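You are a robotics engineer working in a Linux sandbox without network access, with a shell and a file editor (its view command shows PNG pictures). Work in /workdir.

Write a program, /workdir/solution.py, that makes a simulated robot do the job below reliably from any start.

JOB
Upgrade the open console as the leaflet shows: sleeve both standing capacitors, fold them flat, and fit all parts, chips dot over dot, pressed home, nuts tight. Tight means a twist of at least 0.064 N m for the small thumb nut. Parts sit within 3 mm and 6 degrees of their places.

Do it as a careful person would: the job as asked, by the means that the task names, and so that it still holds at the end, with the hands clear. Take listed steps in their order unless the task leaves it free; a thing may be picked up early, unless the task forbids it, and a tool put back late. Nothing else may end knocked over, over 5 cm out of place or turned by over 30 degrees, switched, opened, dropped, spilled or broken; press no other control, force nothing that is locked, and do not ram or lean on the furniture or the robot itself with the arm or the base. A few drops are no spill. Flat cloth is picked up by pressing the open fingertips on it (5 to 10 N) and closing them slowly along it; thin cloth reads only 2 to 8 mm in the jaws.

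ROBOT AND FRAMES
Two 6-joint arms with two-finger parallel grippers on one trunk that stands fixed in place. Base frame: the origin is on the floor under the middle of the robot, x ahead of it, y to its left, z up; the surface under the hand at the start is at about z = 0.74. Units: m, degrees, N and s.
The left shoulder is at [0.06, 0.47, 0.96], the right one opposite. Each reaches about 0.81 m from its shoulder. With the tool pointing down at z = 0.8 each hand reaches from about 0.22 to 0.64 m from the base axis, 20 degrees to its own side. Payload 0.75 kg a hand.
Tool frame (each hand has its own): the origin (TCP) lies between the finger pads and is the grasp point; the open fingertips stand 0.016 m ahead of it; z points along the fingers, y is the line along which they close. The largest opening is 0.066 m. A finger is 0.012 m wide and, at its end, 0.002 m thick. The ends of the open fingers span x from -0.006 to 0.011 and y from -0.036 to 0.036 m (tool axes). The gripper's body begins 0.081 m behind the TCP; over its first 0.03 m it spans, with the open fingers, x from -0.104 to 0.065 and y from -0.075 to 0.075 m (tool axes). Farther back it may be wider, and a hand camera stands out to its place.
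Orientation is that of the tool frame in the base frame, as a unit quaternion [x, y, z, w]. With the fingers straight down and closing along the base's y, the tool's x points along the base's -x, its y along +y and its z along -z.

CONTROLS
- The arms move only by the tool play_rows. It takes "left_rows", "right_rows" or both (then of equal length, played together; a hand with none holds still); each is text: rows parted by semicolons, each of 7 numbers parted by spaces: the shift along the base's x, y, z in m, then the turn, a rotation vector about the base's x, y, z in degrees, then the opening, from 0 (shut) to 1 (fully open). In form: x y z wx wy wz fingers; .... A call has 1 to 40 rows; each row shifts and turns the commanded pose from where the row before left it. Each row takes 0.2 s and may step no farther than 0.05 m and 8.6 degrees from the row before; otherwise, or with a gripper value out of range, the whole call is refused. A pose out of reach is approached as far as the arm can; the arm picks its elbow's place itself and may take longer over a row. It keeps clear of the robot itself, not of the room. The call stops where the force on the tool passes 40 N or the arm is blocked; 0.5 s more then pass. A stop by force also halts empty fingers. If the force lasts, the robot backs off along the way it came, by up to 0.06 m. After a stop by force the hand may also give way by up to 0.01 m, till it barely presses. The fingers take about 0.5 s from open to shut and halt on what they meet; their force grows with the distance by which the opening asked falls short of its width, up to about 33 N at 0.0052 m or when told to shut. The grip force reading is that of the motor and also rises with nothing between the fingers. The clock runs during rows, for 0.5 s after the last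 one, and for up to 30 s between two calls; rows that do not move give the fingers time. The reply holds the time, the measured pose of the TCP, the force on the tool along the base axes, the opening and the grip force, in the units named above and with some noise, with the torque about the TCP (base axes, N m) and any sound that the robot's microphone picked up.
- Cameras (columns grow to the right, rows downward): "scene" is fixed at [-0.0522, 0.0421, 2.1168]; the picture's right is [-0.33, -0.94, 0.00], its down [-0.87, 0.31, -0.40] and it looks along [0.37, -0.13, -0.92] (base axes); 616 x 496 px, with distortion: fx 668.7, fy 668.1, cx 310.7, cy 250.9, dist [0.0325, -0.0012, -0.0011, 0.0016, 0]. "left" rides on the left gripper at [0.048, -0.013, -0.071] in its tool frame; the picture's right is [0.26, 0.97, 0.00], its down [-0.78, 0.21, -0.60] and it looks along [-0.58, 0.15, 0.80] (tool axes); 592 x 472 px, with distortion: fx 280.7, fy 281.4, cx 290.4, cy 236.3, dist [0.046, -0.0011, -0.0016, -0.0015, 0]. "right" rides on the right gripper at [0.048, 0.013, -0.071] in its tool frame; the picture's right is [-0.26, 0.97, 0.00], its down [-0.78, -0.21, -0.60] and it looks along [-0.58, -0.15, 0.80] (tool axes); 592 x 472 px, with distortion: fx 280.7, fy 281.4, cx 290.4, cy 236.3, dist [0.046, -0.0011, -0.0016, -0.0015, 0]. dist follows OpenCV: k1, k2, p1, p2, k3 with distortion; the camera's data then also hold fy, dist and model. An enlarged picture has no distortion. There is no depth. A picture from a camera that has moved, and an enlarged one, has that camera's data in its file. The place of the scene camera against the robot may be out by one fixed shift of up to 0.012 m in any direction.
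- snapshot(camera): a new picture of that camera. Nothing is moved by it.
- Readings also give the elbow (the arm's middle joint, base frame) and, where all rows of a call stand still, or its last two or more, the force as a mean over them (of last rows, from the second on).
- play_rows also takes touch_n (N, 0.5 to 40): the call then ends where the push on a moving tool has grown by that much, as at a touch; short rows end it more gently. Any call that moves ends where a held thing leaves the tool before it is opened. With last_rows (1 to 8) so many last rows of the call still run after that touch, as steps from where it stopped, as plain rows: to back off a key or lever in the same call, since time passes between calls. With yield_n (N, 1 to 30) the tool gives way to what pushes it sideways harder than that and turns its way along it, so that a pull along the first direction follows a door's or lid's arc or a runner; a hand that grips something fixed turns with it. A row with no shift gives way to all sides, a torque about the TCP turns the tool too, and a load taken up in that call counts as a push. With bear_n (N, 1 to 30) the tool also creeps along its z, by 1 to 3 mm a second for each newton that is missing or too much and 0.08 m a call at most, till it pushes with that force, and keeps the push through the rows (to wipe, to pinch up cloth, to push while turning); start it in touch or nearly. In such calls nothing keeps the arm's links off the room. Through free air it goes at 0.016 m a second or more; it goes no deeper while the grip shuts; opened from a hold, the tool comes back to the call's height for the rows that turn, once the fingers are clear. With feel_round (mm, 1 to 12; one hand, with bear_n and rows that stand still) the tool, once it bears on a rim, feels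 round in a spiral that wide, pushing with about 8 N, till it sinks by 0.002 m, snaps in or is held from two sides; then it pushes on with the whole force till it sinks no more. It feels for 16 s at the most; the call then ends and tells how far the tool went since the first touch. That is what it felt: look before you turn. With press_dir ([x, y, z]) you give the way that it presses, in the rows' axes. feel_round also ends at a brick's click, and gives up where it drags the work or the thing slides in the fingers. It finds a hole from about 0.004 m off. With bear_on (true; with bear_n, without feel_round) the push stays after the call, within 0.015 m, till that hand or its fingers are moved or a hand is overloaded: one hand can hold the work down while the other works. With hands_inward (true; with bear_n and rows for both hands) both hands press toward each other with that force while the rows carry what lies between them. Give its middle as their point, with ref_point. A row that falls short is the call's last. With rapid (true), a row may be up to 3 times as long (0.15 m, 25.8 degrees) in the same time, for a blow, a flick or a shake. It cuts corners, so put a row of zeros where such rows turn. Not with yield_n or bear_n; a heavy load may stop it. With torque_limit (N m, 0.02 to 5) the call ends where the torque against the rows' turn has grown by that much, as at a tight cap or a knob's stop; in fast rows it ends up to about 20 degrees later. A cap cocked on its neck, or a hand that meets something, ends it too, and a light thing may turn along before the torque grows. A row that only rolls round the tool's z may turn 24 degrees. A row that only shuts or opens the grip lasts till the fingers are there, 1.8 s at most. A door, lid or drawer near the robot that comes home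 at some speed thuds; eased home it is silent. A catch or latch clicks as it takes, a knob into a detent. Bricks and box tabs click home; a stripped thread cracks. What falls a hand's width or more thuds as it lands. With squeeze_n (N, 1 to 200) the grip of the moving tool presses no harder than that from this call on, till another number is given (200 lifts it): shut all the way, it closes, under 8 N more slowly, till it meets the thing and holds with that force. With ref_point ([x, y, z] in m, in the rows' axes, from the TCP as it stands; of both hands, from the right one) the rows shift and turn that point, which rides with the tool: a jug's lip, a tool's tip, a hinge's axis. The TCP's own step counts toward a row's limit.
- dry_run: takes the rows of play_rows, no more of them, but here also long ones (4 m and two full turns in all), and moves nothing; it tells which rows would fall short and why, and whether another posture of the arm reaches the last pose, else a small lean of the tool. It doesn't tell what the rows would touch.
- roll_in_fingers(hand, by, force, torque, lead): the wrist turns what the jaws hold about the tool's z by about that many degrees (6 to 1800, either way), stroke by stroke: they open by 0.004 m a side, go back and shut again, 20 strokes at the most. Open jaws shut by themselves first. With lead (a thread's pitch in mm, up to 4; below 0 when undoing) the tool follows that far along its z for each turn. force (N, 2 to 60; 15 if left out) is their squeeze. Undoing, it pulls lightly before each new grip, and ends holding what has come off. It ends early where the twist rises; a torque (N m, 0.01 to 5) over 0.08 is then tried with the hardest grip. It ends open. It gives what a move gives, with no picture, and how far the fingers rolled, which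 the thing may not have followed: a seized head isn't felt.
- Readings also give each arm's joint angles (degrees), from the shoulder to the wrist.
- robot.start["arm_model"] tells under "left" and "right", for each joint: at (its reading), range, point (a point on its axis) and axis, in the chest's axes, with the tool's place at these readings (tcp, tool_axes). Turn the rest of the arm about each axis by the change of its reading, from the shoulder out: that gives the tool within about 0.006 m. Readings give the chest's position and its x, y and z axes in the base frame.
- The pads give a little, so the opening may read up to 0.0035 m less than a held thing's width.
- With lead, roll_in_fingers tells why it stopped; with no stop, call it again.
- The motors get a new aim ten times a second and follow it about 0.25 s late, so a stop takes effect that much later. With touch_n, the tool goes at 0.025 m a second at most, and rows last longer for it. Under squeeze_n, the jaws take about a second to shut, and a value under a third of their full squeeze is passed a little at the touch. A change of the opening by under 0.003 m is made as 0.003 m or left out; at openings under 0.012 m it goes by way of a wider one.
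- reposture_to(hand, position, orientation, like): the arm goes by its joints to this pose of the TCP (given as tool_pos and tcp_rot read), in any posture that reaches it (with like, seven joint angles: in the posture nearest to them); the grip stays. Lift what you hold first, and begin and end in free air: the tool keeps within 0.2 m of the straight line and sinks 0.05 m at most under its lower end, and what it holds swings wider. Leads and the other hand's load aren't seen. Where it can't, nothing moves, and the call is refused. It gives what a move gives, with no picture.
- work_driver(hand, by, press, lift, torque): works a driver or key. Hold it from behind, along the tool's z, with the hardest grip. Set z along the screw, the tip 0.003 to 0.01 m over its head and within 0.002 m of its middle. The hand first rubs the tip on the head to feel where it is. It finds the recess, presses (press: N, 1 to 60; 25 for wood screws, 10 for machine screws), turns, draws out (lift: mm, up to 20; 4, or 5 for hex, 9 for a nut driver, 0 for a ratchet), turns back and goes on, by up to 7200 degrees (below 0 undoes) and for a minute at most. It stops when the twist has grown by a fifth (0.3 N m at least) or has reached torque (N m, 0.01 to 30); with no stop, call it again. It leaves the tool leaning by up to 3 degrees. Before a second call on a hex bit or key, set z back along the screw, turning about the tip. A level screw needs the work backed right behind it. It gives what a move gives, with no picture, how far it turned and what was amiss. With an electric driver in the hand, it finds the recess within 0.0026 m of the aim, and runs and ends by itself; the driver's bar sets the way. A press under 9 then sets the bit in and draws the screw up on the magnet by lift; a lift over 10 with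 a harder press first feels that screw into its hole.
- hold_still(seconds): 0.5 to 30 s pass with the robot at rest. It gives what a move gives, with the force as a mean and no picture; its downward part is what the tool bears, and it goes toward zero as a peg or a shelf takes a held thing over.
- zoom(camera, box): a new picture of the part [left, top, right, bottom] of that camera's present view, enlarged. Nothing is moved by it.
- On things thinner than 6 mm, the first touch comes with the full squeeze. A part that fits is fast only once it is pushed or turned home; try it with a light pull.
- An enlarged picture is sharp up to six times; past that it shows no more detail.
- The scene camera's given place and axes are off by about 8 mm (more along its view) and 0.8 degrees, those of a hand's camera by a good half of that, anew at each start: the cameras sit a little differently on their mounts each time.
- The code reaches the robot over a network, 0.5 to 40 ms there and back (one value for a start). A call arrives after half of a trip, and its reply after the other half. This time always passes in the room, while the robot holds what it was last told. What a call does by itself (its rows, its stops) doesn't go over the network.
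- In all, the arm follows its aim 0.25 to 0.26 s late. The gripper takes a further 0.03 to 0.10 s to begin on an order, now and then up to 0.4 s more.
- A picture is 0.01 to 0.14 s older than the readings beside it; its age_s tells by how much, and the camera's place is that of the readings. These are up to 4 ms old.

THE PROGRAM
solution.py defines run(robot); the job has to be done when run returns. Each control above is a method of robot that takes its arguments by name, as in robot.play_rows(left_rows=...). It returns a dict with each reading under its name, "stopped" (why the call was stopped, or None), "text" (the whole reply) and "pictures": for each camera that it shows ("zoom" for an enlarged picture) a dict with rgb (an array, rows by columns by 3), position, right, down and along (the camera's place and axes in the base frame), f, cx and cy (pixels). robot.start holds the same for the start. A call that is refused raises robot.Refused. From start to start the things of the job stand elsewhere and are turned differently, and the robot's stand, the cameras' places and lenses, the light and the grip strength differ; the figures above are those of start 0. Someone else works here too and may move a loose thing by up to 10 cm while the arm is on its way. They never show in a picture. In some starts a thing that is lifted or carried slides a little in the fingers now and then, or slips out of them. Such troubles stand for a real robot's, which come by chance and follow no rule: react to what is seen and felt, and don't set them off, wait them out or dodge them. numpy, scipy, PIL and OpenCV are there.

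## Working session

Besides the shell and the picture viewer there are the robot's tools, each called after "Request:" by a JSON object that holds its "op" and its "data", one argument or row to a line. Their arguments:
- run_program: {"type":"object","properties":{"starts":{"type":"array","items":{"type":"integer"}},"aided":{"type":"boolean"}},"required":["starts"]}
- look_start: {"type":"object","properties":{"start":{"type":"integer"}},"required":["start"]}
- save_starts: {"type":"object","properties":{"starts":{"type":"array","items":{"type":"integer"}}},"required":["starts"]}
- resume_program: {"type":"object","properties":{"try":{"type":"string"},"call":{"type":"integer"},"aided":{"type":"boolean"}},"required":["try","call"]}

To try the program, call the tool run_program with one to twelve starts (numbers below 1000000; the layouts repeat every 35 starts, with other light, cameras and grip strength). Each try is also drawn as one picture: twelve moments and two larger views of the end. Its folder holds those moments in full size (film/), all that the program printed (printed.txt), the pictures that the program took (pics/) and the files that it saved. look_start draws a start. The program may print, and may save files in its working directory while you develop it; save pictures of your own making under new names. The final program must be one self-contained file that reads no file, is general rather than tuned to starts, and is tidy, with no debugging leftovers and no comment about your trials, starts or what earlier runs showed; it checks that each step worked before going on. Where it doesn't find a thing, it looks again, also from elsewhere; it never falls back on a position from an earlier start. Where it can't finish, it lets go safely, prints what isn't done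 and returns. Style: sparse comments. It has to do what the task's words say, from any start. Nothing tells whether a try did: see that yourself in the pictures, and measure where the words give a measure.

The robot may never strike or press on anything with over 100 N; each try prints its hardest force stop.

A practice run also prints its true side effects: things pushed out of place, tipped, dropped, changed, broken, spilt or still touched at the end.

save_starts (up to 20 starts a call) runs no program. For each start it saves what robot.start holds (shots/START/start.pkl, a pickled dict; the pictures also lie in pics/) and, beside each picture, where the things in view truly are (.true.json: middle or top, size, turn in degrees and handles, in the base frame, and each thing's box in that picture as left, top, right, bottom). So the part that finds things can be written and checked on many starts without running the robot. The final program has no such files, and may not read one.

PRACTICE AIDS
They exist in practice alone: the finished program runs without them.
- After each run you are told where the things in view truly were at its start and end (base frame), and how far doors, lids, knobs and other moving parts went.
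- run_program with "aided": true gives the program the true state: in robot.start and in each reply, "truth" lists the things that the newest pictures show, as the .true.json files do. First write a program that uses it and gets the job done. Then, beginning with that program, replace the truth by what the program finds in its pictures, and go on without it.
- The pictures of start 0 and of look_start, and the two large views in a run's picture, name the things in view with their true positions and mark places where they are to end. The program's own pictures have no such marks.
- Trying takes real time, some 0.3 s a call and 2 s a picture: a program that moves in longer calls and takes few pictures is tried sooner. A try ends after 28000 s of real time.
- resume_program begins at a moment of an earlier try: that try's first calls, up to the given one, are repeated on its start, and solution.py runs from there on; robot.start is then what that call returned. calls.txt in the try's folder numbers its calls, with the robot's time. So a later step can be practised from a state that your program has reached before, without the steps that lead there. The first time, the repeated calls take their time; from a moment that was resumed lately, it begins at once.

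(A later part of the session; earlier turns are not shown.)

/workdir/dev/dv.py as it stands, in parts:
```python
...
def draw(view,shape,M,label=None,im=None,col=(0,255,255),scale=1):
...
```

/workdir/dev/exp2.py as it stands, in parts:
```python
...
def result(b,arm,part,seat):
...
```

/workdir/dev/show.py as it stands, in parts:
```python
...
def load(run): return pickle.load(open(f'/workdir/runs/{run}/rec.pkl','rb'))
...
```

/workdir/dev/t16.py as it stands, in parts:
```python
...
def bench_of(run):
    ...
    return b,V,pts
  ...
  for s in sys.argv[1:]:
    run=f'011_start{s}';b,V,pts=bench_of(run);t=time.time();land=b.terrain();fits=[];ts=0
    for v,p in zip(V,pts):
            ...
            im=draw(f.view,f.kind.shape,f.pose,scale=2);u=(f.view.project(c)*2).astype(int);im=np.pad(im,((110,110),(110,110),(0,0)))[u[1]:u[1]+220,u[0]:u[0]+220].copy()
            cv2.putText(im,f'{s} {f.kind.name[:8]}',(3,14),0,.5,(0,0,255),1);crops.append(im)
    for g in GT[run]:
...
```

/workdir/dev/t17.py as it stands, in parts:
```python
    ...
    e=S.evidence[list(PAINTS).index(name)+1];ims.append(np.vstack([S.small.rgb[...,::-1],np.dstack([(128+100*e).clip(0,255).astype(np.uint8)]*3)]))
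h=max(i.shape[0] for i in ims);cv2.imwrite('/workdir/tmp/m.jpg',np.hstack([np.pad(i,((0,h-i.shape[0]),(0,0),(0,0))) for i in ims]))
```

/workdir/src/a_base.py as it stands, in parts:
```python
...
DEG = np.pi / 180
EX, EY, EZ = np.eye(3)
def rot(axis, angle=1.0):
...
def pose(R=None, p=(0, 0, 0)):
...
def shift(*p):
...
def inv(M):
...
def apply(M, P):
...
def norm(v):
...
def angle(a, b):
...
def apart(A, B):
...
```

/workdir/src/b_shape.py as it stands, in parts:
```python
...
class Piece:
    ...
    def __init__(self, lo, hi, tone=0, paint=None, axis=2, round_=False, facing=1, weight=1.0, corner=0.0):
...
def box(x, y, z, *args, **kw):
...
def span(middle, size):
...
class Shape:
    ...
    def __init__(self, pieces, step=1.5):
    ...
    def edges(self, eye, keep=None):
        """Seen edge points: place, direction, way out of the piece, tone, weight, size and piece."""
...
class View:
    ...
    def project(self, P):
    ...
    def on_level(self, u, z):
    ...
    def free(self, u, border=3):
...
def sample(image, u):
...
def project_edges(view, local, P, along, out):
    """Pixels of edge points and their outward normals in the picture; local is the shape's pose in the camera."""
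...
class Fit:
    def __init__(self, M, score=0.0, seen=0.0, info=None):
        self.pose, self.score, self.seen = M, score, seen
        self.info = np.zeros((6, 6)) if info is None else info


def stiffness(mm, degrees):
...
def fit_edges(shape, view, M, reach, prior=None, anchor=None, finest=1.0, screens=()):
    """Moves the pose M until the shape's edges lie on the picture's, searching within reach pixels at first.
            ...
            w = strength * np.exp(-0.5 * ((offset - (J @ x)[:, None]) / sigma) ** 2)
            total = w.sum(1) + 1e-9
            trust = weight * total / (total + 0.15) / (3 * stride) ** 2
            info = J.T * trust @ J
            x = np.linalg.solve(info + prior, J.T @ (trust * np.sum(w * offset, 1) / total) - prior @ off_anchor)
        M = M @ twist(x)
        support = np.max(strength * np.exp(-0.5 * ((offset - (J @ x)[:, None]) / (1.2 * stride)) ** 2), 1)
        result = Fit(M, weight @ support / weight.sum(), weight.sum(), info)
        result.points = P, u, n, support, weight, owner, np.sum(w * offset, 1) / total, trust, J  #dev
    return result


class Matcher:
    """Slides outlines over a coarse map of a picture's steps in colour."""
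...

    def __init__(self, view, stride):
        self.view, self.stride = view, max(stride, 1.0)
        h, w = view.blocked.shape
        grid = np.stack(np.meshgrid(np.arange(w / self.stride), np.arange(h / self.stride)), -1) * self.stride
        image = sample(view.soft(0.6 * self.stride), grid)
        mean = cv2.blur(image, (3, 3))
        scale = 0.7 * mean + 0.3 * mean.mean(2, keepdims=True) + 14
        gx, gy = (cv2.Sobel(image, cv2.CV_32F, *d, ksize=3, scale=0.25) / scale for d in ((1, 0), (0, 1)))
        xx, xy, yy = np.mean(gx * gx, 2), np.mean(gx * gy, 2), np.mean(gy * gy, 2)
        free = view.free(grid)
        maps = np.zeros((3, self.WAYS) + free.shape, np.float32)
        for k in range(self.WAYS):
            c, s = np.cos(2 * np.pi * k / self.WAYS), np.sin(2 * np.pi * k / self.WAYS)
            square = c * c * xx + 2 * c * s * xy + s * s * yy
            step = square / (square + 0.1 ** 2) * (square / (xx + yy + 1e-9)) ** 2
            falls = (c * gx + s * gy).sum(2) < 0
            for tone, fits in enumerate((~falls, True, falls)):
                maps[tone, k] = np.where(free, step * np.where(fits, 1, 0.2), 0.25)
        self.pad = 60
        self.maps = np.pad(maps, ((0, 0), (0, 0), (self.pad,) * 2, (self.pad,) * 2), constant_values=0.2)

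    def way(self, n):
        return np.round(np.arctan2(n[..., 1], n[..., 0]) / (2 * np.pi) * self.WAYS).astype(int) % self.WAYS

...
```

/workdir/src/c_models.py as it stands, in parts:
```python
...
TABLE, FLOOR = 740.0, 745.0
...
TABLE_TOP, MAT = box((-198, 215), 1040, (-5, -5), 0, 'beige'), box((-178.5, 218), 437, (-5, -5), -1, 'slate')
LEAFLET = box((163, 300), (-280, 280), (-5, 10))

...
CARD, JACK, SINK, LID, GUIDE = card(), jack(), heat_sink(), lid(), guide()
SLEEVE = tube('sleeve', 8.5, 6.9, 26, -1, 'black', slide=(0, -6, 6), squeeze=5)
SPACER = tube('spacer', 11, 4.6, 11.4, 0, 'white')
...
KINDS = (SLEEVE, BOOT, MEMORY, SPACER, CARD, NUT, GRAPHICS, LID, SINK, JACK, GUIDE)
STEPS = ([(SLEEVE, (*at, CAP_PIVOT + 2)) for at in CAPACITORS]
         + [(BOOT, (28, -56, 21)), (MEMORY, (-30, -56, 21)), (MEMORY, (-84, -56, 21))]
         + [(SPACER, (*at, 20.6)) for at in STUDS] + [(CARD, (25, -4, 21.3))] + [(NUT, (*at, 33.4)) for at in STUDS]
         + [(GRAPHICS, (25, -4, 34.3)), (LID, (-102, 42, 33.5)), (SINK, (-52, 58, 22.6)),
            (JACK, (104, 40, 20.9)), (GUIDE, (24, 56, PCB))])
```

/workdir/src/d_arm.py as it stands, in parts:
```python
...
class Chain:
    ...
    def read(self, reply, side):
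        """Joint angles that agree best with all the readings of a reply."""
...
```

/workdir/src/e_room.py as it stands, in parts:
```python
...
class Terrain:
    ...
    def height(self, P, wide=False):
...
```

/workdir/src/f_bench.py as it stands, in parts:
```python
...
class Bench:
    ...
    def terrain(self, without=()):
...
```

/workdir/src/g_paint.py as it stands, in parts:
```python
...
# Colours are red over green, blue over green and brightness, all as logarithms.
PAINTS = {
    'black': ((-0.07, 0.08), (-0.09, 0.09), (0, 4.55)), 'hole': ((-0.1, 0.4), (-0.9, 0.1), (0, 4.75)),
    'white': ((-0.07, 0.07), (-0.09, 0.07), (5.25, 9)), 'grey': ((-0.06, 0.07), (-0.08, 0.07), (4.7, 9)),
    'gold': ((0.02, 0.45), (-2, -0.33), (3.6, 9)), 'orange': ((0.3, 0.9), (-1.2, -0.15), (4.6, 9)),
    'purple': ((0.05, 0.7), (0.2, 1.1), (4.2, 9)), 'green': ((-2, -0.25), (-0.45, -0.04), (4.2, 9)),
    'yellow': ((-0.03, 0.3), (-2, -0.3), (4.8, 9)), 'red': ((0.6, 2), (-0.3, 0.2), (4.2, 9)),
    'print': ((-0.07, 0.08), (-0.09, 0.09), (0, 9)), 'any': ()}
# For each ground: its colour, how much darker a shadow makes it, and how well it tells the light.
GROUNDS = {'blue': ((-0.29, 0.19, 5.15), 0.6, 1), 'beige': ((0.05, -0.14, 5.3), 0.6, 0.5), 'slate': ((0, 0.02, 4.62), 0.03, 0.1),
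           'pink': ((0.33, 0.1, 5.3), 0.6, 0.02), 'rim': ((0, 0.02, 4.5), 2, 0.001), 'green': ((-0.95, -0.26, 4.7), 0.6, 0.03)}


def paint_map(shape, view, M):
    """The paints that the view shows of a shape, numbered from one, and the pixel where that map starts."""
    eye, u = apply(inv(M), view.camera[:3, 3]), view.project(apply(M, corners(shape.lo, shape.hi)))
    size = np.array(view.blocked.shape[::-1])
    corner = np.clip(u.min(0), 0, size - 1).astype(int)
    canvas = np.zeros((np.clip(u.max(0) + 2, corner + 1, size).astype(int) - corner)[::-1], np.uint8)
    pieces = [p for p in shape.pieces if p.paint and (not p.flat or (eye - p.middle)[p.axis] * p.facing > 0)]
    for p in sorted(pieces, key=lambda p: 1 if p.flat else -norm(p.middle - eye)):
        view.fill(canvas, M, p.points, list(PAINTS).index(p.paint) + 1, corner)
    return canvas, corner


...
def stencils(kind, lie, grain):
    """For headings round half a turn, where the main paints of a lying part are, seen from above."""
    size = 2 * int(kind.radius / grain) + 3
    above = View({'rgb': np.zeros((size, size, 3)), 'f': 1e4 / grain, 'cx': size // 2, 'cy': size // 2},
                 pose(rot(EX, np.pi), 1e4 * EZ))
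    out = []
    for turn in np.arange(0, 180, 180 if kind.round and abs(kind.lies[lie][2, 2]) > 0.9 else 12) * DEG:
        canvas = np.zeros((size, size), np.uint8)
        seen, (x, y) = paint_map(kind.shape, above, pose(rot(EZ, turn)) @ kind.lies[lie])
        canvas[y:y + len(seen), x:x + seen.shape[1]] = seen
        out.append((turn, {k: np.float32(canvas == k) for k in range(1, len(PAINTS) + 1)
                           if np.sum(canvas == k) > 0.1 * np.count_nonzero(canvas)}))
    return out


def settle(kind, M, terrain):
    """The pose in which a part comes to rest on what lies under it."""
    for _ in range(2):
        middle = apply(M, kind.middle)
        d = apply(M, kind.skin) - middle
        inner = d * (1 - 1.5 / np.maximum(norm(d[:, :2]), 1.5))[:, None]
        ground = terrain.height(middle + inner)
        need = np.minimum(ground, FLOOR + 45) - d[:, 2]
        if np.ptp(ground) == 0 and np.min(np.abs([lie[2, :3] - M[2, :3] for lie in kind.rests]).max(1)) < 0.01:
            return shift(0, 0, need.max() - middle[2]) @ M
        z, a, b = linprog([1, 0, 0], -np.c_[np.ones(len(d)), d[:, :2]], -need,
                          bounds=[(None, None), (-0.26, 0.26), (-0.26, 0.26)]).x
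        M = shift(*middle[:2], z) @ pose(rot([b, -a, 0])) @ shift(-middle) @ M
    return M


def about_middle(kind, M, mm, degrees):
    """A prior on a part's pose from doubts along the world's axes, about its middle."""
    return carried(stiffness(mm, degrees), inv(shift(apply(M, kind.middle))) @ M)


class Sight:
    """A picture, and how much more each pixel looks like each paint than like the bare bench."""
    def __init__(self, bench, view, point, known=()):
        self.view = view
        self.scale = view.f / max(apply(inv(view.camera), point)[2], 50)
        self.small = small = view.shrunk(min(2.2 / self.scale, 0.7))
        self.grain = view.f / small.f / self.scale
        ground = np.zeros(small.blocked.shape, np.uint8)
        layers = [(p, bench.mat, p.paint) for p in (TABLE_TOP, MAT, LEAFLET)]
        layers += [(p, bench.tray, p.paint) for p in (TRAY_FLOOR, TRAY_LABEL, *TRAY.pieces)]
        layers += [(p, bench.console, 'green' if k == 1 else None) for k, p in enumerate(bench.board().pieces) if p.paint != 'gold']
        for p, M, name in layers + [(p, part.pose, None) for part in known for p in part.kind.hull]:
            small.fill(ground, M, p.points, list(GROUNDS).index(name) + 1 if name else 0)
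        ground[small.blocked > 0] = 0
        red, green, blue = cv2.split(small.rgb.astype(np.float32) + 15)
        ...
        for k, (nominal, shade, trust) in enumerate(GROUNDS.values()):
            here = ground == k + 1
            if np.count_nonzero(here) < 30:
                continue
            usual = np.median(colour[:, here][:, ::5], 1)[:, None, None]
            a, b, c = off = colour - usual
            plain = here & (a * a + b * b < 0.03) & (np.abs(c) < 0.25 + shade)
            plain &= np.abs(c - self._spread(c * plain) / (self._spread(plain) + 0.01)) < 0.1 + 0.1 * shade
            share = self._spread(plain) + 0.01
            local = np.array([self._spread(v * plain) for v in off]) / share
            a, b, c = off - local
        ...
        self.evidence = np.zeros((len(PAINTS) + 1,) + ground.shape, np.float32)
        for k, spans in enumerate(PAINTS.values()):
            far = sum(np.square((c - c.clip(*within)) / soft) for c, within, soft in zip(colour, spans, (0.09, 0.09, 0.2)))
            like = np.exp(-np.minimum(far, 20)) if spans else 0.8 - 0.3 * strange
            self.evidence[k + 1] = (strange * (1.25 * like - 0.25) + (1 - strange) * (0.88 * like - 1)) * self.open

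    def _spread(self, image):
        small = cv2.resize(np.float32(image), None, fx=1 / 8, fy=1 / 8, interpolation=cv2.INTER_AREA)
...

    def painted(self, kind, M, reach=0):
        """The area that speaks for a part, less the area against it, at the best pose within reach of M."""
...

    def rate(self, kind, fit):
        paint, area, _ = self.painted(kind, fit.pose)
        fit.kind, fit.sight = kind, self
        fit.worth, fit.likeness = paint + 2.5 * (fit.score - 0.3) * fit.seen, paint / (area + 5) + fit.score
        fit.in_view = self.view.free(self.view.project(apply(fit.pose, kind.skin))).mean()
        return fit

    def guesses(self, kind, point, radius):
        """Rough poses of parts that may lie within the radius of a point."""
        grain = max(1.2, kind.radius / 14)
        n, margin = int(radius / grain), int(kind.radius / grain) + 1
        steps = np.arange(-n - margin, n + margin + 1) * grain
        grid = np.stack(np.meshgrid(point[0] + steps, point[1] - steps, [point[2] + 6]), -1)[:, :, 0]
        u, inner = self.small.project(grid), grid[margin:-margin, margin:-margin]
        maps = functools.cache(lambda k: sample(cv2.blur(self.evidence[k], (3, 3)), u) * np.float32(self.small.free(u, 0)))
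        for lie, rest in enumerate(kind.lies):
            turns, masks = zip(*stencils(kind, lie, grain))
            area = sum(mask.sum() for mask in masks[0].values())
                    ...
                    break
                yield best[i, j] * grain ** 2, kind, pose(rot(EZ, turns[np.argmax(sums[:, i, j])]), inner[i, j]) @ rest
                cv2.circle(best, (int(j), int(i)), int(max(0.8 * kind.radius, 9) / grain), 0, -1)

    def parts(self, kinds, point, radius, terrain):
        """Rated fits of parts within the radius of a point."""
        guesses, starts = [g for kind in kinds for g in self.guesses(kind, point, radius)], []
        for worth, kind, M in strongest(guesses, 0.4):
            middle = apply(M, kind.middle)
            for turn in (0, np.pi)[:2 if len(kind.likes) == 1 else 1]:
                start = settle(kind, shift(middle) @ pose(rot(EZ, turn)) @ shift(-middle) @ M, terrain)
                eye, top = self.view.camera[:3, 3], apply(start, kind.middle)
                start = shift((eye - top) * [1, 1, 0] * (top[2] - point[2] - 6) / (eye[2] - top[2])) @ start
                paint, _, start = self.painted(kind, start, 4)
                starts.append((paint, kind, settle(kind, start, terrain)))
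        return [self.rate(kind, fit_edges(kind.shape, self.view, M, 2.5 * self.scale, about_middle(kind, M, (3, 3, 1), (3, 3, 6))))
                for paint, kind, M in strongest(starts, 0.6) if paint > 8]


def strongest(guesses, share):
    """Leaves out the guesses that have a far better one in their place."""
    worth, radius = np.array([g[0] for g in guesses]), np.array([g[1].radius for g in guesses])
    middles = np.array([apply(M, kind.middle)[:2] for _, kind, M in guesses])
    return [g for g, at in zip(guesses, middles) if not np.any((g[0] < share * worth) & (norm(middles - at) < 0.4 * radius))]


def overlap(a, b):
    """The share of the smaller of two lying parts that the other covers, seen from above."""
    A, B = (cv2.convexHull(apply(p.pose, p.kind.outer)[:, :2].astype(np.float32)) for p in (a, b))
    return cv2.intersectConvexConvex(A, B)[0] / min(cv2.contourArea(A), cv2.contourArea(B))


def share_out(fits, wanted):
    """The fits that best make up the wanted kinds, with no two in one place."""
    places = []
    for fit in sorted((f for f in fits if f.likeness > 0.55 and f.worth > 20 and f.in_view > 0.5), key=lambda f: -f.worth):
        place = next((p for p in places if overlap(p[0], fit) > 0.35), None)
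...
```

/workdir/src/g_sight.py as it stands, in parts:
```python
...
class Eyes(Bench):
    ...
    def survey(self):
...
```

View /workdir/tmp/m.png

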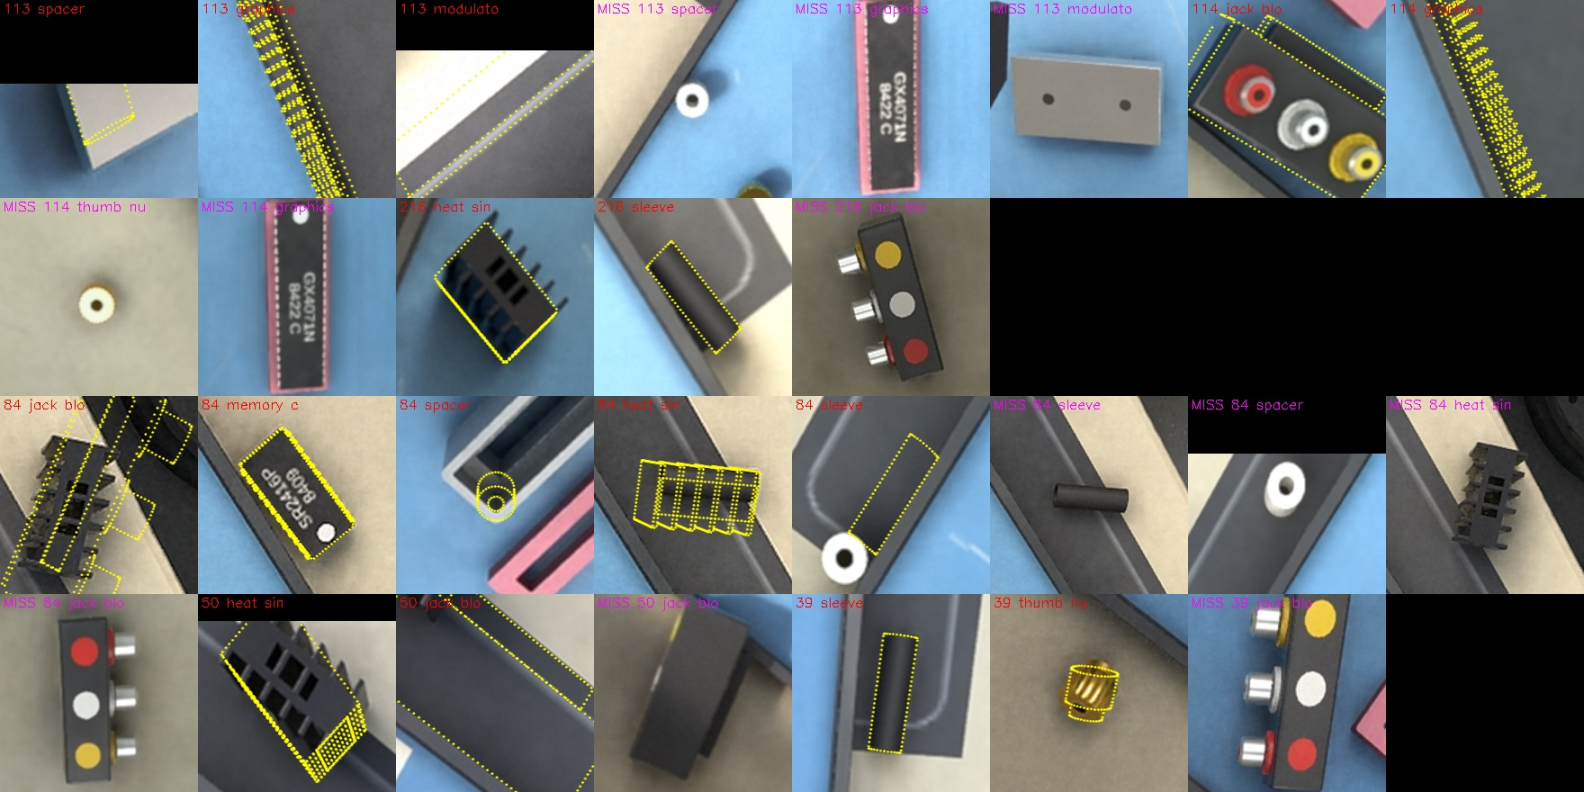

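```bash
cd /workdir; python3 - <<'E'
s=open('src/c_models.py').read()
s=s.replace("LEAFLET = box((163, 300), (-280, 280), (-5, 10))","MAT_LINES = [box(span(-172.3, 1), 420, (-5, -5))] + [box((-168, 160), span(y, 1), (-5, -5)) for y in (-212.3, 212.3)]\nLEAFLET = box((163, 300), (-280, 280), (-5, 10))")
open('src/c_models.py','w').write(s)
s=open('src/b_shape.py').read()
s=s.replace("""        self.info = np.zeros((6, 6)) if info is None else info
""","""        self.info = np.zeros((6, 6)) if info is None else info
        self.edges = np.zeros((0, 2)), np.zeros((0, 2)), np.zeros(0), np.zeros(0)
""")
s=s.replace("""        result.points = P, u, n, support, weight, owner, np.sum(w * offset, 1) / total, trust, J  #dev
""","""        result.edges = u, n, support, weight
""")
open('src/b_shape.py','w').write(s)
s=open('src/g_paint.py').read()
a=s.index("PAINTS = {");b=s.index("def paint_map(")
s=s[:a]+'''PAINTS = {
    'black': [((-0.07, 0.1), (-0.1, 0.09), (0, 4.68))], 'hole': [((-0.1, 0.4), (-0.9, 0.1), (0, 4.8))],
    'white': [((-0.1, 0.1), (-0.1, 0.14), (5.25, 9))], 'grey': [((-0.06, 0.07), (-0.08, 0.08), (4.85, 9))],
    'gold': [((0.02, 0.45), (-2, -0.33), (3.6, 9)), ((-0.05, 0.2), (-0.4, -0.12), (5.45, 9))],
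    'orange': [((0.25, 0.9), (-1.2, -0.15), (4.6, 9))], 'purple': [((0.05, 0.7), (0.2, 1.1), (4.2, 9))],
    'green': [((-2, -0.25), (-0.45, -0.04), (4.2, 9))], 'yellow': [((-0.03, 0.3), (-2, -0.3), (4.8, 9))],
    'red': [((0.6, 2), (-0.3, 0.2), (4.2, 9))], 'print': [((-0.07, 0.1), (-0.1, 0.09), (0, 9))], 'any': []}
# For each ground: its colour, how much darker a shadow makes it, and how well it tells the light.
GROUNDS = {'blue': ((-0.29, 0.19, 5.15), 0.55, 1), 'beige': ((0.05, -0.14, 5.3), 0.3, 0.5), 'slate': ((0, 0.02, 4.62), 0.06, 0.1),
           'pink': ((0.33, 0.1, 5.3), 0.5, 0.02), 'rim': ((0, 0.02, 4.5), 2, 0.001), 'green': ((-0.95, -0.26, 4.7), 0.5, 0.03)}


'''+s[b:]
a=s.index("def settle(");b=s.index("def about_middle(")
s=s[:a]+'''def settle(kind, M, terrain):
    """Poses in which a part may come to rest near M: as it is, on what lies under its middle, or leaning."""
    poses = []
    for _ in range(2):
        middle = apply(M, kind.hull[0].middle)
        d = apply(M, kind.skin) - middle
        ground = np.minimum(terrain.height(middle + d * (1 - 1.5 / np.maximum(norm(d[:, :2]), 1.5))[:, None]), FLOOR + 45)
        if not poses:
            poses = [shift(0, 0, np.median(ground) - middle[2] - d[:, 2].min()) @ M]
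            if np.ptp(ground) == 0:
                return poses
        z, a, b = linprog([1, 0, 0], -np.c_[np.ones(len(d)), d[:, :2]], d[:, 2] - ground,
                          bounds=[(None, None), (-0.26, 0.26), (-0.26, 0.26)]).x
        M = shift(*middle[:2], z) @ pose(rot([b, -a, 0])) @ shift(-middle) @ M
    far, turn = apart(M, poses[0])
    return poses + [M] * bool(far > 1.5 or turn > 4 * DEG)


'''+s[b:]
s=s.replace("(TABLE_TOP, MAT, LEAFLET)","(TABLE_TOP, MAT, *MAT_LINES, LEAFLET)")
s=s.replace("""            here = ground == k + 1
            if np.count_nonzero(here) < 30:
                continue
            usual = np.median(colour[:, here][:, ::5], 1)[:, None, None]
""","""            here = ground == k + 1
            if np.count_nonzero(here) < 30:
                continue
            pixels = colour[:, here][:, ::5]
            pixels = pixels[:, norm(pixels[:2].T - nominal[:2]) < 0.2 + 0.3 * abs(nominal[0])]
            usual = (np.median(pixels, 1) if pixels.shape[1] > 5 else np.float32(nominal))[:, None, None]
""")
s=s.replace("""        for k, spans in enumerate(PAINTS.values()):
            far = sum(np.square((c - c.clip(*within)) / soft) for c, within, soft in zip(colour, spans, (0.09, 0.09, 0.2)))
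            like = np.exp(-np.minimum(far, 20)) if spans else 0.8 - 0.3 * strange
""","""        self.clear = self.open * (cv2.morphologyEx(ground, cv2.MORPH_GRADIENT, near[2:, 2:]) == 0)
        for k, looks in enumerate(PAINTS.values()):
            far = [sum(np.square((c - c.clip(*within)) / soft) for c, within, soft in zip(colour, look, (0.09, 0.09, 0.2)))
                   for look in looks]
            like = np.exp(-np.min(far, 0, initial=20)) if looks else 0.8 - 0.3 * strange
""")
a=s.index("    def rate(");b=s.index("    def guesses(")
s=s[:a]+'''    def rate(self, kind, fit):
        paint, area, _ = self.painted(kind, fit.pose)
        u, n, support, weight = fit.edges
        u = (u + 0.5) * self.small.f / self.view.f - 0.5
        seen, corner = paint_map(kind.shape, self.small, fit.pose)
        outer = np.zeros(0, bool)
        if len(u):
            outer = sample(np.pad(seen, 1), (u + n * 2 / self.grain - corner + 1)[None])[0] == 0
            weight = weight * sample(self.clear, u[None])[0]
        fit.features = np.array([paint, area, *(weight * outer) @ np.c_[support, np.ones(len(u))], *(weight * ~outer) @ np.c_[support, np.ones(len(u))]])
        fit.kind, fit.sight = kind, self
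        fit.worth = fit.features @ WEIGHTS
        fit.likeness = fit.worth / (area + 5)
        fit.in_view = self.view.free(self.view.project(apply(fit.pose, kind.skin))).mean()
        return fit

'''+s[b:]
s=s.replace("def paint_map(","WEIGHTS = np.array([1, 0, 4, -2, 3, -0.8])\n\n\ndef paint_map(")
a=s.index("            for turn in (0, np.pi)[:2");b=s.index("        return [self.rate(")
s=s[:a]+'''            for turn in (0, np.pi)[:2 if len(kind.likes) == 1 else 1]:
                start = settle(kind, shift(middle) @ pose(rot(EZ, turn)) @ shift(-middle) @ M, terrain)[0]
                eye, top = self.view.camera[:3, 3], apply(start, kind.middle)
                start = shift((eye - top) * [1, 1, 0] * (top[2] - point[2] - 6) / (eye[2] - top[2])) @ start
                for start in settle(kind, self.painted(kind, start, 4)[2], terrain):
                    paint, _, start = self.painted(kind, start, 2)
                    starts.append((paint, kind, start))
'''+s[b:]
s=s.replace("if f.likeness > 0.55 and f.worth > 20 and","if f.likeness > 0.1 and f.worth > 20 and")
open('src/g_paint.py','w').write(s)
E
cat > dev/t18.py <<'E'
from t16 import *
for s in sys.argv[1:]:
    run=f'011_start{s}';b,V,pts=bench_of(run);t=time.time();land=b.terrain();fits=[]
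    for i,(v,p) in enumerate(zip(V,pts)):
        for f in Sight(b,v,p).parts(KINDS,p,88,land): fits.append(dict(kind=f.kind.name,pose=f.pose,features=f.features,in_view=f.in_view,score=f.score,tile=i))
    pickle.dump(fits,open(f'/workdir/tmp/fits{s}.pkl','wb'));print(s,len(fits),time.time()-t)
E
cat > dev/t19.py <<'E'
from t16 import *
import g_paint
from scipy.optimize import minimize
K={k.name:k for k in KINDS};SS=(113,114,216,210,188,192,151,152,84,86,50,39);F={}
def good(f,g):
    if f.kind.name!=g[0] or norm(f.c-g[1])>4.5: return False
    return f.kind in(SLEEVE,GUIDE,SPACER) or abs(angle(f.pose[:3,2],EZ)/DEG-g[2])<16
groups=[];neg=[]
for s in SS:
    F[s]=[]
    for d in pickle.load(open(f'/workdir/tmp/fits{s}.pkl','rb')):
        f=Fit(d['pose'],d['score']);f.kind=K[d['kind']];f.features=d['features'];f.in_view=d['in_view'];f.tile=d['tile'];f.c=apply(f.pose,f.kind.middle);F[s].append(f)
    for g in GT[f'011_start{s}']:
        for tile in range(18):
            near=[f for f in F[s] if f.tile==tile and norm((f.c-g[1])[:2])<K[g[0]].radius+5 and f.in_view>.5];pos=[f for f in near if good(f,g) and f.in_view>.85]
            if pos: groups.append((np.array([f.features for f in pos]),np.array([f.features for f in near if f not in pos and not good(f,g) and not any(good(f,h) for h in GT[f'011_start{s}'])]+[np.zeros(6)])))
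    neg+=[f.features for f in F[s] if f.in_view>.5 and all(norm((f.c-g[1])[:2])>45 for g in GT[f'011_start{s}'])]
neg=np.array(neg)
def loss(x):
    w=np.r_[1,x];L=0
    for P,N in groups: p=(P@w).max();L+=np.logaddexp(0,((N@w).max()-p)/(P[0,1]*.08+10))
    return L+.1*np.logaddexp(0,(neg@w-.1*neg[:,1])/25).sum()
if sys.argv[1]=='fit':
    r=minimize(loss,WEIGHTS[1:],method='Powell');W=np.r_[1,r.x];print(len(groups),len(neg),loss(WEIGHTS[1:]),r.fun,W)
else: W=WEIGHTS
crops=[]
for s in SS:
    run=f'011_start{s}';fits=F[s];b=None
    for f in fits: f.worth=f.features@W;f.likeness=f.worth/(f.features[1]+5)
    got=share_out(fits,[k for k,_ in STEPS]);out=[]
    for g in GT[run]:
        if not any(good(f,g) for f in got):
            near=sorted([f for f in fits if norm(f.c-g[1])<15 and f.in_view>.5],key=lambda f:-f.worth)
            show=near[:1]+[f for f in near if good(f,g)][:1];print(s,'MISS',g[0],g[2],[(f.kind.name[:5],round(f.worth),round(angle(f.pose[:3,2],EZ)/DEG),round(norm(f.c-g[1])),round(float(f.in_view),1)) for f in show]);out+=show[:1]
    for f in got:
        if not any(norm(f.c-g[1])<15 for g in GT[run]): print(s,'  extra',f.kind.name,round(f.worth),round(f.likeness,2));out+=[f]*(f.likeness<.8)
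    print(s,'lowest',[(f.kind.name[:5],round(f.worth),round(float(f.likeness),2)) for f in sorted(got,key=lambda f:f.likeness)[:2]])
    if out:
        V=survey(run)[0]
        for f in out:
            v=V[f.tile];im=draw(v,f.kind.shape,f.pose,scale=1.5);u=(v.project(f.c)*1.5).astype(int).clip(0,np.array(im.shape[1::-1]));im=np.pad(im,((90,90),(90,90),(0,0)))[u[1]:u[1]+180,u[0]:u[0]+180].copy()
            cv2.putText(im,f'{s} {f.kind.name[:8]}',(3,14),0,.5,(0,0,255),1);crops.append(im)
crops+=[crops[0]*0]*(-len(crops)%10)
cv2.imwrite('/workdir/tmp/m.jpg',np.vstack([np.hstack(crops[i:i+10]) for i in range(0,len(crops),10)]))
E
cd dev; export OMP_NUM_THREADS=1; python3 t18.py 113 114 216 210 188 192 > ../tmp/a.txt 2>&1 & cd /workdir/dev; python3 t18.py 151 152 84 86 50 39 > ../tmp/b.txt 2>&1; wait; tail -n 3 ../tmp/a.txt; python3 t19.py fit
```

```text
210 1105 82.60008764266968
188 548 40.18105435371399
192 493 36.3779718875885
223 4075 738.0636457201595 59.47356362953971 [ 1.   -0.43  5.79 -4.21 11.95 -2.6 ]
113 lowest [('heat ', 217, 0.38), ('cartr', 1130, 0.52)]
114 lowest [('cartr', 1036, 0.47), ('sleev', 120, 0.52)]
216 MISS sleeve 90 [('sleev', -49, 90, 7, 1.0)]
216 MISS jack block 0 [('graph', -314, 1, 11, 1.0)]
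216 lowest [('heat ', 78, 0.15), ('cartr', 1118, 0.49)]
210 MISS sleeve 90 [('sleev', 45, 90, 6, 1.0)]
210 lowest [('sleev', 45, 0.16), ('heat ', 211, 0.49)]
188 MISS sleeve 90 [('heat ', -245, 89, 11, 1.0)]
188   extra boot chip 435 0.72Traceback (most recent call last):
  File "/workdir/dev/t19.py", line 36, in <module>
    if not any(norm(f.c-g[1])<15 for g in GT[run]): print(s,'  extra',f.kind.name,round(f.worth),round(f.likeness,2));out+=[f]*(f.likeness<.8)
                                                                                                                           ~~~^^~~~~~~~~~~~~~~
TypeError: can't multiply sequence by non-int of type 'numpy.bool'
```

View /workdir/tmp/m.jpg

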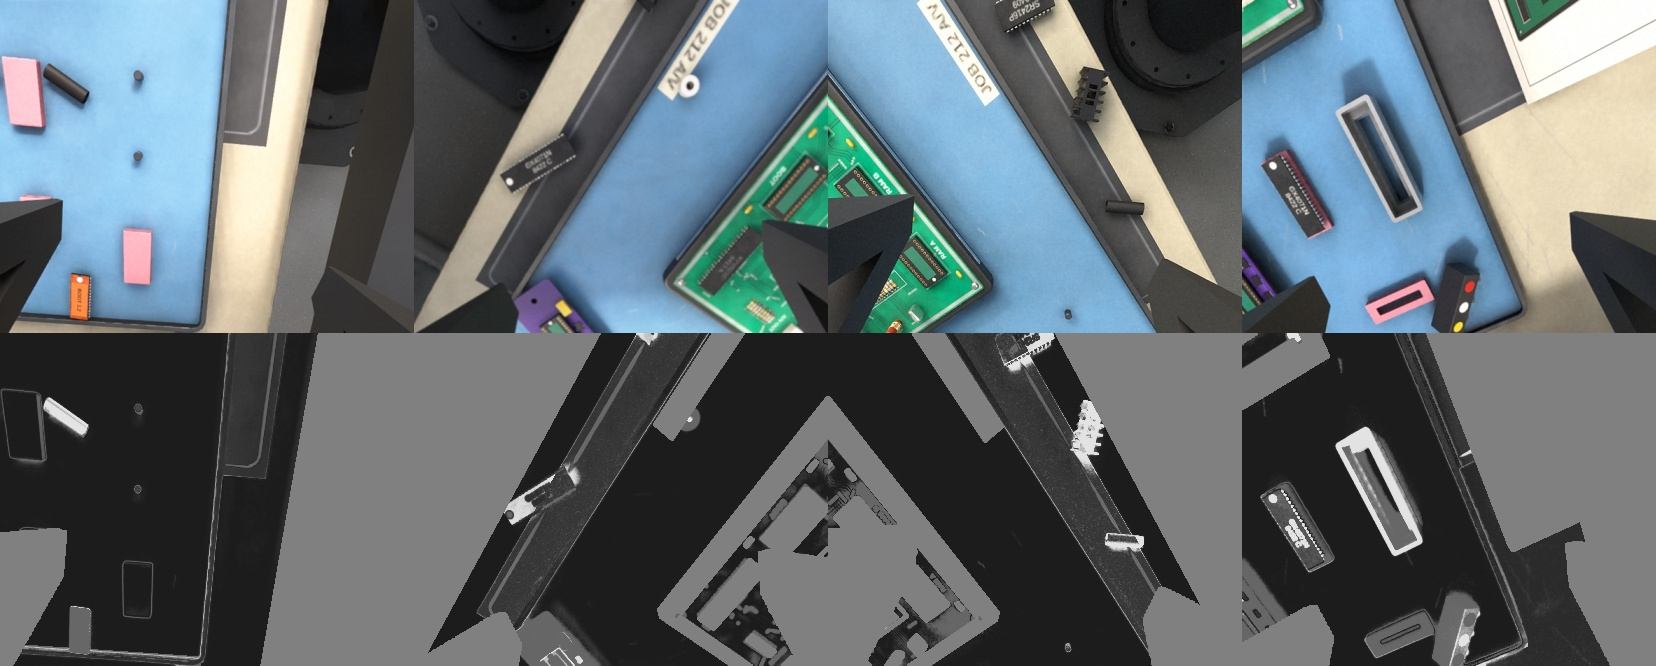

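```bash
cd /workdir/dev; sed -i 's/out+=\[f\]\*(f.likeness<.8)/out+=[f]*int(f.likeness<.5)/' t19.py; export OMP_NUM_THREADS=1; python3 t19.py fit | grep -v lowest
```

```text
223 4075 738.0636457201595 59.47356362953971 [ 1.   -0.43  5.79 -4.21 11.95 -2.6 ]
216 MISS sleeve 90 [('sleev', -49, 90, 7, 1.0)]
216 MISS jack block 0 [('graph', -314, 1, 11, 1.0)]
210 MISS sleeve 90 [('sleev', 45, 90, 6, 1.0)]
188 MISS sleeve 90 [('heat ', -245, 89, 11, 1.0)]
188   extra boot chip 435 0.72
192   extra spacer 233 1.67
192   extra boot chip 204 0.32
151 MISS memory chip 0 [('heat ', 131, 89, 13, 1.0), ('memor', 9, 1, 2, 1.0)]
151 MISS jack block 10 [('jack ', 127, 94, 4, 1.0), ('jack ', 4, 10, 1, 1.0)]
152 MISS memory chip 23 [('memor', 183, 1, 3, 1.0), ('memor', 156, 30, 2, 1.0)]
152 MISS graphics chip 28 [('graph', 569, 1, 6, 1.0)]
152 MISS jack block 2 [('memor', -144, 0, 11, 1.0), ('jack ', -207, 3, 4, 1.0)]
84 MISS sleeve 90 [('memor', -147, 89, 9, 1.0)]
84 MISS heat sink 0 [('boot ', 96, 180, 9, 1.0)]
84 MISS memory chip 0 [('boot ', -22, 87, 12, 0.8), ('memor', -101, 0, 4, 0.7)]
84 MISS jack block 0 [('heat ', 199, 93, 14, 1.0)]
86 MISS sleeve 90 [('sleev', -17, 90, 3, 1.0), ('sleev', -17, 90, 3, 1.0)]
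86 MISS graphics chip 0 [('memor', 105, 1, 13, 0.5), ('graph', -153, 1, 2, 1.0)]
86 MISS jack block 0 [('graph', 109, 90, 10, 1.0)]
50 MISS heat sink 0 [('heat ', 54, 90, 3, 0.9), ('heat ', -260, 2, 3, 0.9)]
50 MISS memory chip 23 [('memor', 355, 1, 4, 1.0), ('memor', 281, 12, 2, 1.0)]
50 MISS jack block 90 [('jack ', -496, 89, 2, 1.0), ('jack ', -496, 89, 2, 1.0)]
39 MISS graphics chip 16 [('graph', 374, 2, 7, 1.0), ('graph', 357, 15, 1, 1.0)]
39 MISS jack block 0 [('modul', 47, 94, 6, 1.0)]
39   extra thumb nut 121 0.65
```

View /workdir/tmp/m.jpg

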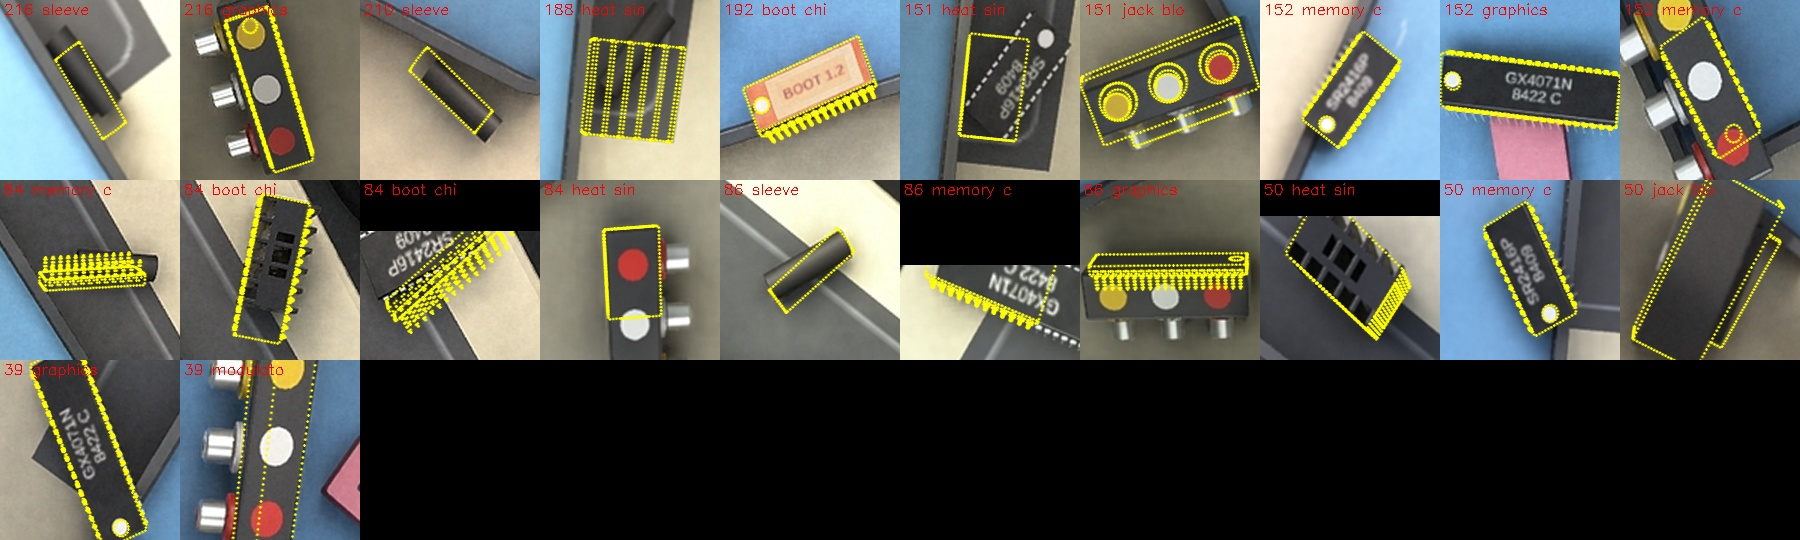

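```bash
cd /workdir; python3 - <<'E'
s=open('src/b_shape.py').read()
s=s.replace("""        self.edges = np.zeros((0, 2)), np.zeros((0, 2)), np.zeros(0), np.zeros(0)
""","").replace("""        result.edges = u, n, support, weight
""","")
a=s.index("        free = view.free(grid)");b=s.index("    def way(self")
s=s[:a]+'''        free, total, (dx, dy) = view.free(grid), xx + yy + 1e-9, (gx.sum(2), gy.sum(2))
        self.pad, (h, w) = pad, free.shape
        self.maps = np.full((3, self.WAYS, h + 2 * pad, w + 2 * pad), 0.2, np.float32)
        inner = self.maps[..., pad:pad + h, pad:pad + w]
        for k in range(self.WAYS // 2):
            c, s = float(np.cos(2 * np.pi * k / self.WAYS)), float(np.sin(2 * np.pi * k / self.WAYS))
            square = c * c * xx + 2 * c * s * xy + s * s * yy
            step = np.where(free, square / (square + 0.1 ** 2) * np.square(square / total), 0.25)
            weak, falls = np.where(free, 0.2 * step, step), c * dx + s * dy < 0
            for tone, seen in enumerate((np.where(falls, weak, step), step, np.where(falls, step, weak))):
                inner[tone, k] = inner[2 - tone, k + self.WAYS // 2] = seen

'''+s[b:]
s=s.replace("    def __init__(self, view, stride):\n        self.view, self.stride","    def __init__(self, view, stride, pad=60):\n        self.view, self.stride")
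open('src/b_shape.py','w').write(s)
s=open('src/g_paint.py').read()
s=s.replace("""            plain &= np.abs(c - self._spread(c * plain) / (self._spread(plain) + 0.01)) < 0.1 + 0.1 * shade
""","""            plain &= c > self._closed(c, plain) - 0.1 - 0.15 * shade
""")
s=s.replace("""    def _spread(self, image):""","""    def _closed(self, image, valid):
        \"\"\"The image with dark patches of a part's size filled in.\"\"\"
        window = np.ones((int(10 / self.grain) | 1,) * 2, np.uint8)
        small = cv2.dilate(np.where(valid, cv2.blur(image, (4, 4)), -9)[::4, ::4], window)
        return cv2.resize(cv2.erode(np.where(small > -9, small, 9), window), image.shape[::-1], interpolation=cv2.INTER_NEAREST)

    def _spread(self, image):""")
a=s.index("    def painted(");b=s.index("    def guesses(")
s=s[:a]+'''    def weigh(self, kind, M, reach=0):
        """How much of the picture a part explains, in square millimetres, at the best place within reach of M."""
        view, (h, w), middle = self.small, self.open.shape, apply(M, kind.middle)
        seen, corner = paint_map(kind.shape, view, M)
        local = inv(view.camera) @ M
        P, along, out, tone, weight, _, _ = kind.shape.edges(inv(local)[:3, 3])
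        _, u, n = project_edges(view, local, P, along, out)
        steps = np.round(np.mgrid[-reach:reach + 1, -reach:reach + 1].reshape(2, -1).T / self.grain).astype(int)

        def at(pixels):
            return np.clip(pixels[:, 1] + steps[:, 1:], 0, h - 1), np.clip(pixels[:, 0] + steps[:, :1], 0, w - 1)

        rows, columns = np.nonzero(seen)
        skip = 1 + len(rows) // 600 * (reach > 0)
        cells, area = at(np.c_[columns, rows][::skip] + corner), skip * (apply(inv(view.camera), middle)[2] / view.f) ** 2
        features = [self.evidence[(seen[rows, columns][::skip], *cells)].sum(1) * area, self.open[cells].sum(1) * area]
        outer = sample(np.pad(seen, 1), (u + n * 2 / self.grain - corner + 1)[None])[0] == 0
        cells = at(np.round(u).astype(int))
        support = self.matcher.maps[(tone + 1, self.matcher.way(n), *cells)]
        for share in (weight * outer, weight * ~outer):
            features += [support * self.clear[cells] @ share, self.clear[cells] @ share]
        k = np.argmax(WEIGHTS @ features)
        fit = Fit(shift(view.on_level(view.project(middle) + steps[k], middle[2]) - middle) @ M)
        fit.features = np.array(features)[:, k]  #dev
        fit.kind, fit.sight, fit.worth = kind, self, WEIGHTS @ np.array(features)[:, k]
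        fit.likeness = fit.worth / (features[1][k] + 20)
        fit.in_view = view.free(view.project(apply(fit.pose, kind.skin))).mean()
        return fit

    def polish(self, kind, M, tilt=3):
        fit = fit_edges(kind.shape, self.view, M, 2 * self.scale, about_middle(kind, M, (3, 3, 1), (tilt, tilt, 6)))
        return self.weigh(kind, fit.pose)

    @functools.cached_property
    def matcher(self):
        return Matcher(self.small, 1, 0)

'''+s[b:]
a=s.index("    def parts(self");b=s.index("def overlap(")
s=s[:a]+'''    def parts(self, kinds, point, radius, terrain):
        """Weighed fits of parts within the radius of a point."""
        fits, eye = [], self.view.camera[:3, 3]
        for guess in strongest([g for kind in kinds for g in self.guesses(kind, point, radius)], 0.3, 30):
            kind = guess.kind
            for turn in (0, 180)[:2 if len(kind.likes) == 1 else 1]:
                M = settle(kind, turned(kind, guess.pose, turn), terrain)[0]
                middle = apply(M, kind.middle)
                M = shift((eye - middle) * [1, 1, 0] * (middle[2] - point[2] - 6) / (eye[2] - middle[2])) @ M
                fits.append(self.weigh(kind, M, 6))
        better = []
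        for fit in strongest(fits, 0.0, 8):
            kind = fit.kind
            fit = max([fit] + [self.weigh(kind, turned(kind, fit.pose, turn), 3) for turn in (-7, 7)], key=lambda f: f.worth)
            better += [self.weigh(kind, M, 2) for M in settle(kind, fit.pose, terrain)]
        return [self.polish(fit.kind, fit.pose) for fit in strongest(better, 0.0, 6) if fit.likeness > -0.25]


def turned(kind, M, degrees):
    middle = apply(M, kind.middle)
    return shift(middle) @ pose(rot(EZ, degrees * DEG)) @ shift(-middle) @ M


def strongest(fits, share, most):
    """Leaves out the fits that have many better ones, or a far better one, in their place."""
    worth, radius = np.array([f.worth for f in fits]), np.array([f.kind.radius for f in fits])
    middles = np.array([apply(f.pose, f.kind.middle)[:2] for f in fits])
    rivals = [worth[(norm(middles - at) < 0.5 * radius) & (worth > f.worth)] for f, at in zip(fits, middles)]
    return [f for f, better in zip(fits, rivals) if len(better) < most and f.worth > share * better.max(initial=0) - 250 * (share == 0)]


'''+s[b:]
s=s.replace("""                yield best[i, j] * grain ** 2, kind, pose(rot(EZ, turns[np.argmax(sums[:, i, j])]), inner[i, j]) @ rest
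""","""                fit = Fit(pose(rot(EZ, turns[np.argmax(sums[:, i, j])]), inner[i, j]) @ rest)
                fit.kind, fit.worth = kind, best[i, j] * grain ** 2
                yield fit
""")
s=s.replace("WEIGHTS = np.array([1, 0, 4, -2, 3, -0.8])","WEIGHTS = np.array([1, -0.3, 6, -3, 8, -1.6])")
s=s.replace("> 0.1 * np.count_nonzero(canvas)","> 0.04 * np.count_nonzero(canvas)")
open('src/g_paint.py','w').write(s)
E
cat > dev/det.sh <<'E'
cd /workdir/dev; export OMP_NUM_THREADS=1; python3 t18.py 113 114 216 210 188 192 > ../tmp/a.txt 2>&1 & python3 t18.py 151 152 84 86 50 39 > ../tmp/b.txt 2>&1; wait; tail -n 3 ../tmp/a.txt; python3 t19.py fit | grep -v lowest
E
bash dev/det.sh
```

```text
210 484 80.66415476799011
188 283 54.10352945327759
192 210 41.32306456565857
221 1512 235.87764393871652 71.37060673572746 [ 1.   -0.58  5.29 -3.6  17.65 -2.89]
113 MISS heat sink 0 [('heat ', 54, 1, 1, 1.0), ('heat ', 54, 1, 1, 1.0)]
114 MISS heat sink 0 [('sleev', -98, 90, 9, 1.0)]
210 MISS heat sink 0 [('sleev', -1, 90, 8, 1.0), ('heat ', -74, 1, 2, 1.0)]
188 MISS sleeve 90 [('memor', -84, 86, 10, 1.0)]
188   extra boot chip 411 0.68
192 MISS heat sink 0 [('sleev', -62, 90, 9, 1.0), ('heat ', -143, 1, 2, 1.0)]
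192   extra spacer 335 2.37
192   extra boot chip 202 0.33
151 MISS memory chip 0 [('sleev', -116, 90, 13, 1.0)]
152 MISS memory chip 23 [('memor', 223, 2, 3, 1.0), ('memor', 124, 25, 1, 1.0)]
152 MISS graphics chip 28 [('graph', 647, 1, 6, 1.0)]
152 MISS jack block 2 [('memor', -126, 1, 10, 1.0)]
84 MISS sleeve 90 [('memor', -132, 90, 9, 1.0)]
84 MISS heat sink 0 [('memor', 104, 179, 8, 1.0)]
84 MISS memory chip 0 [('boot ', -14, 90, 15, 0.7)]
84 MISS jack block 0 [('jack ', 974, 5, 10, 1.0)]
84   extra heat sink 188 0.38
86 MISS sleeve 90 [('sleev', -7, 90, 3, 1.0), ('sleev', -7, 90, 3, 1.0)]
86 MISS heat sink 0 [('heat ', -4, 1, 1, 1.0), ('heat ', -4, 1, 1, 1.0)]
86 MISS jack block 0 [('jack ', 1690, 4, 9, 1.0)]
50 MISS heat sink 0 [('heat ', -1, 90, 3, 0.9)]
50 MISS memory chip 23 [('memor', 331, 1, 4, 1.0), ('memor', 264, 12, 2, 1.0)]
50 MISS jack block 90 [('boot ', 15, 85, 11, 1.0)]
50   extra jack block 145 0.26
39 MISS graphics chip 16 [('graph', 188, 2, 7, 1.0), ('graph', 136, 15, 1, 1.0)]
39 MISS jack block 0 [('modul', -80, 92, 6, 1.0)]
39   extra thumb nut 144 0.75
```

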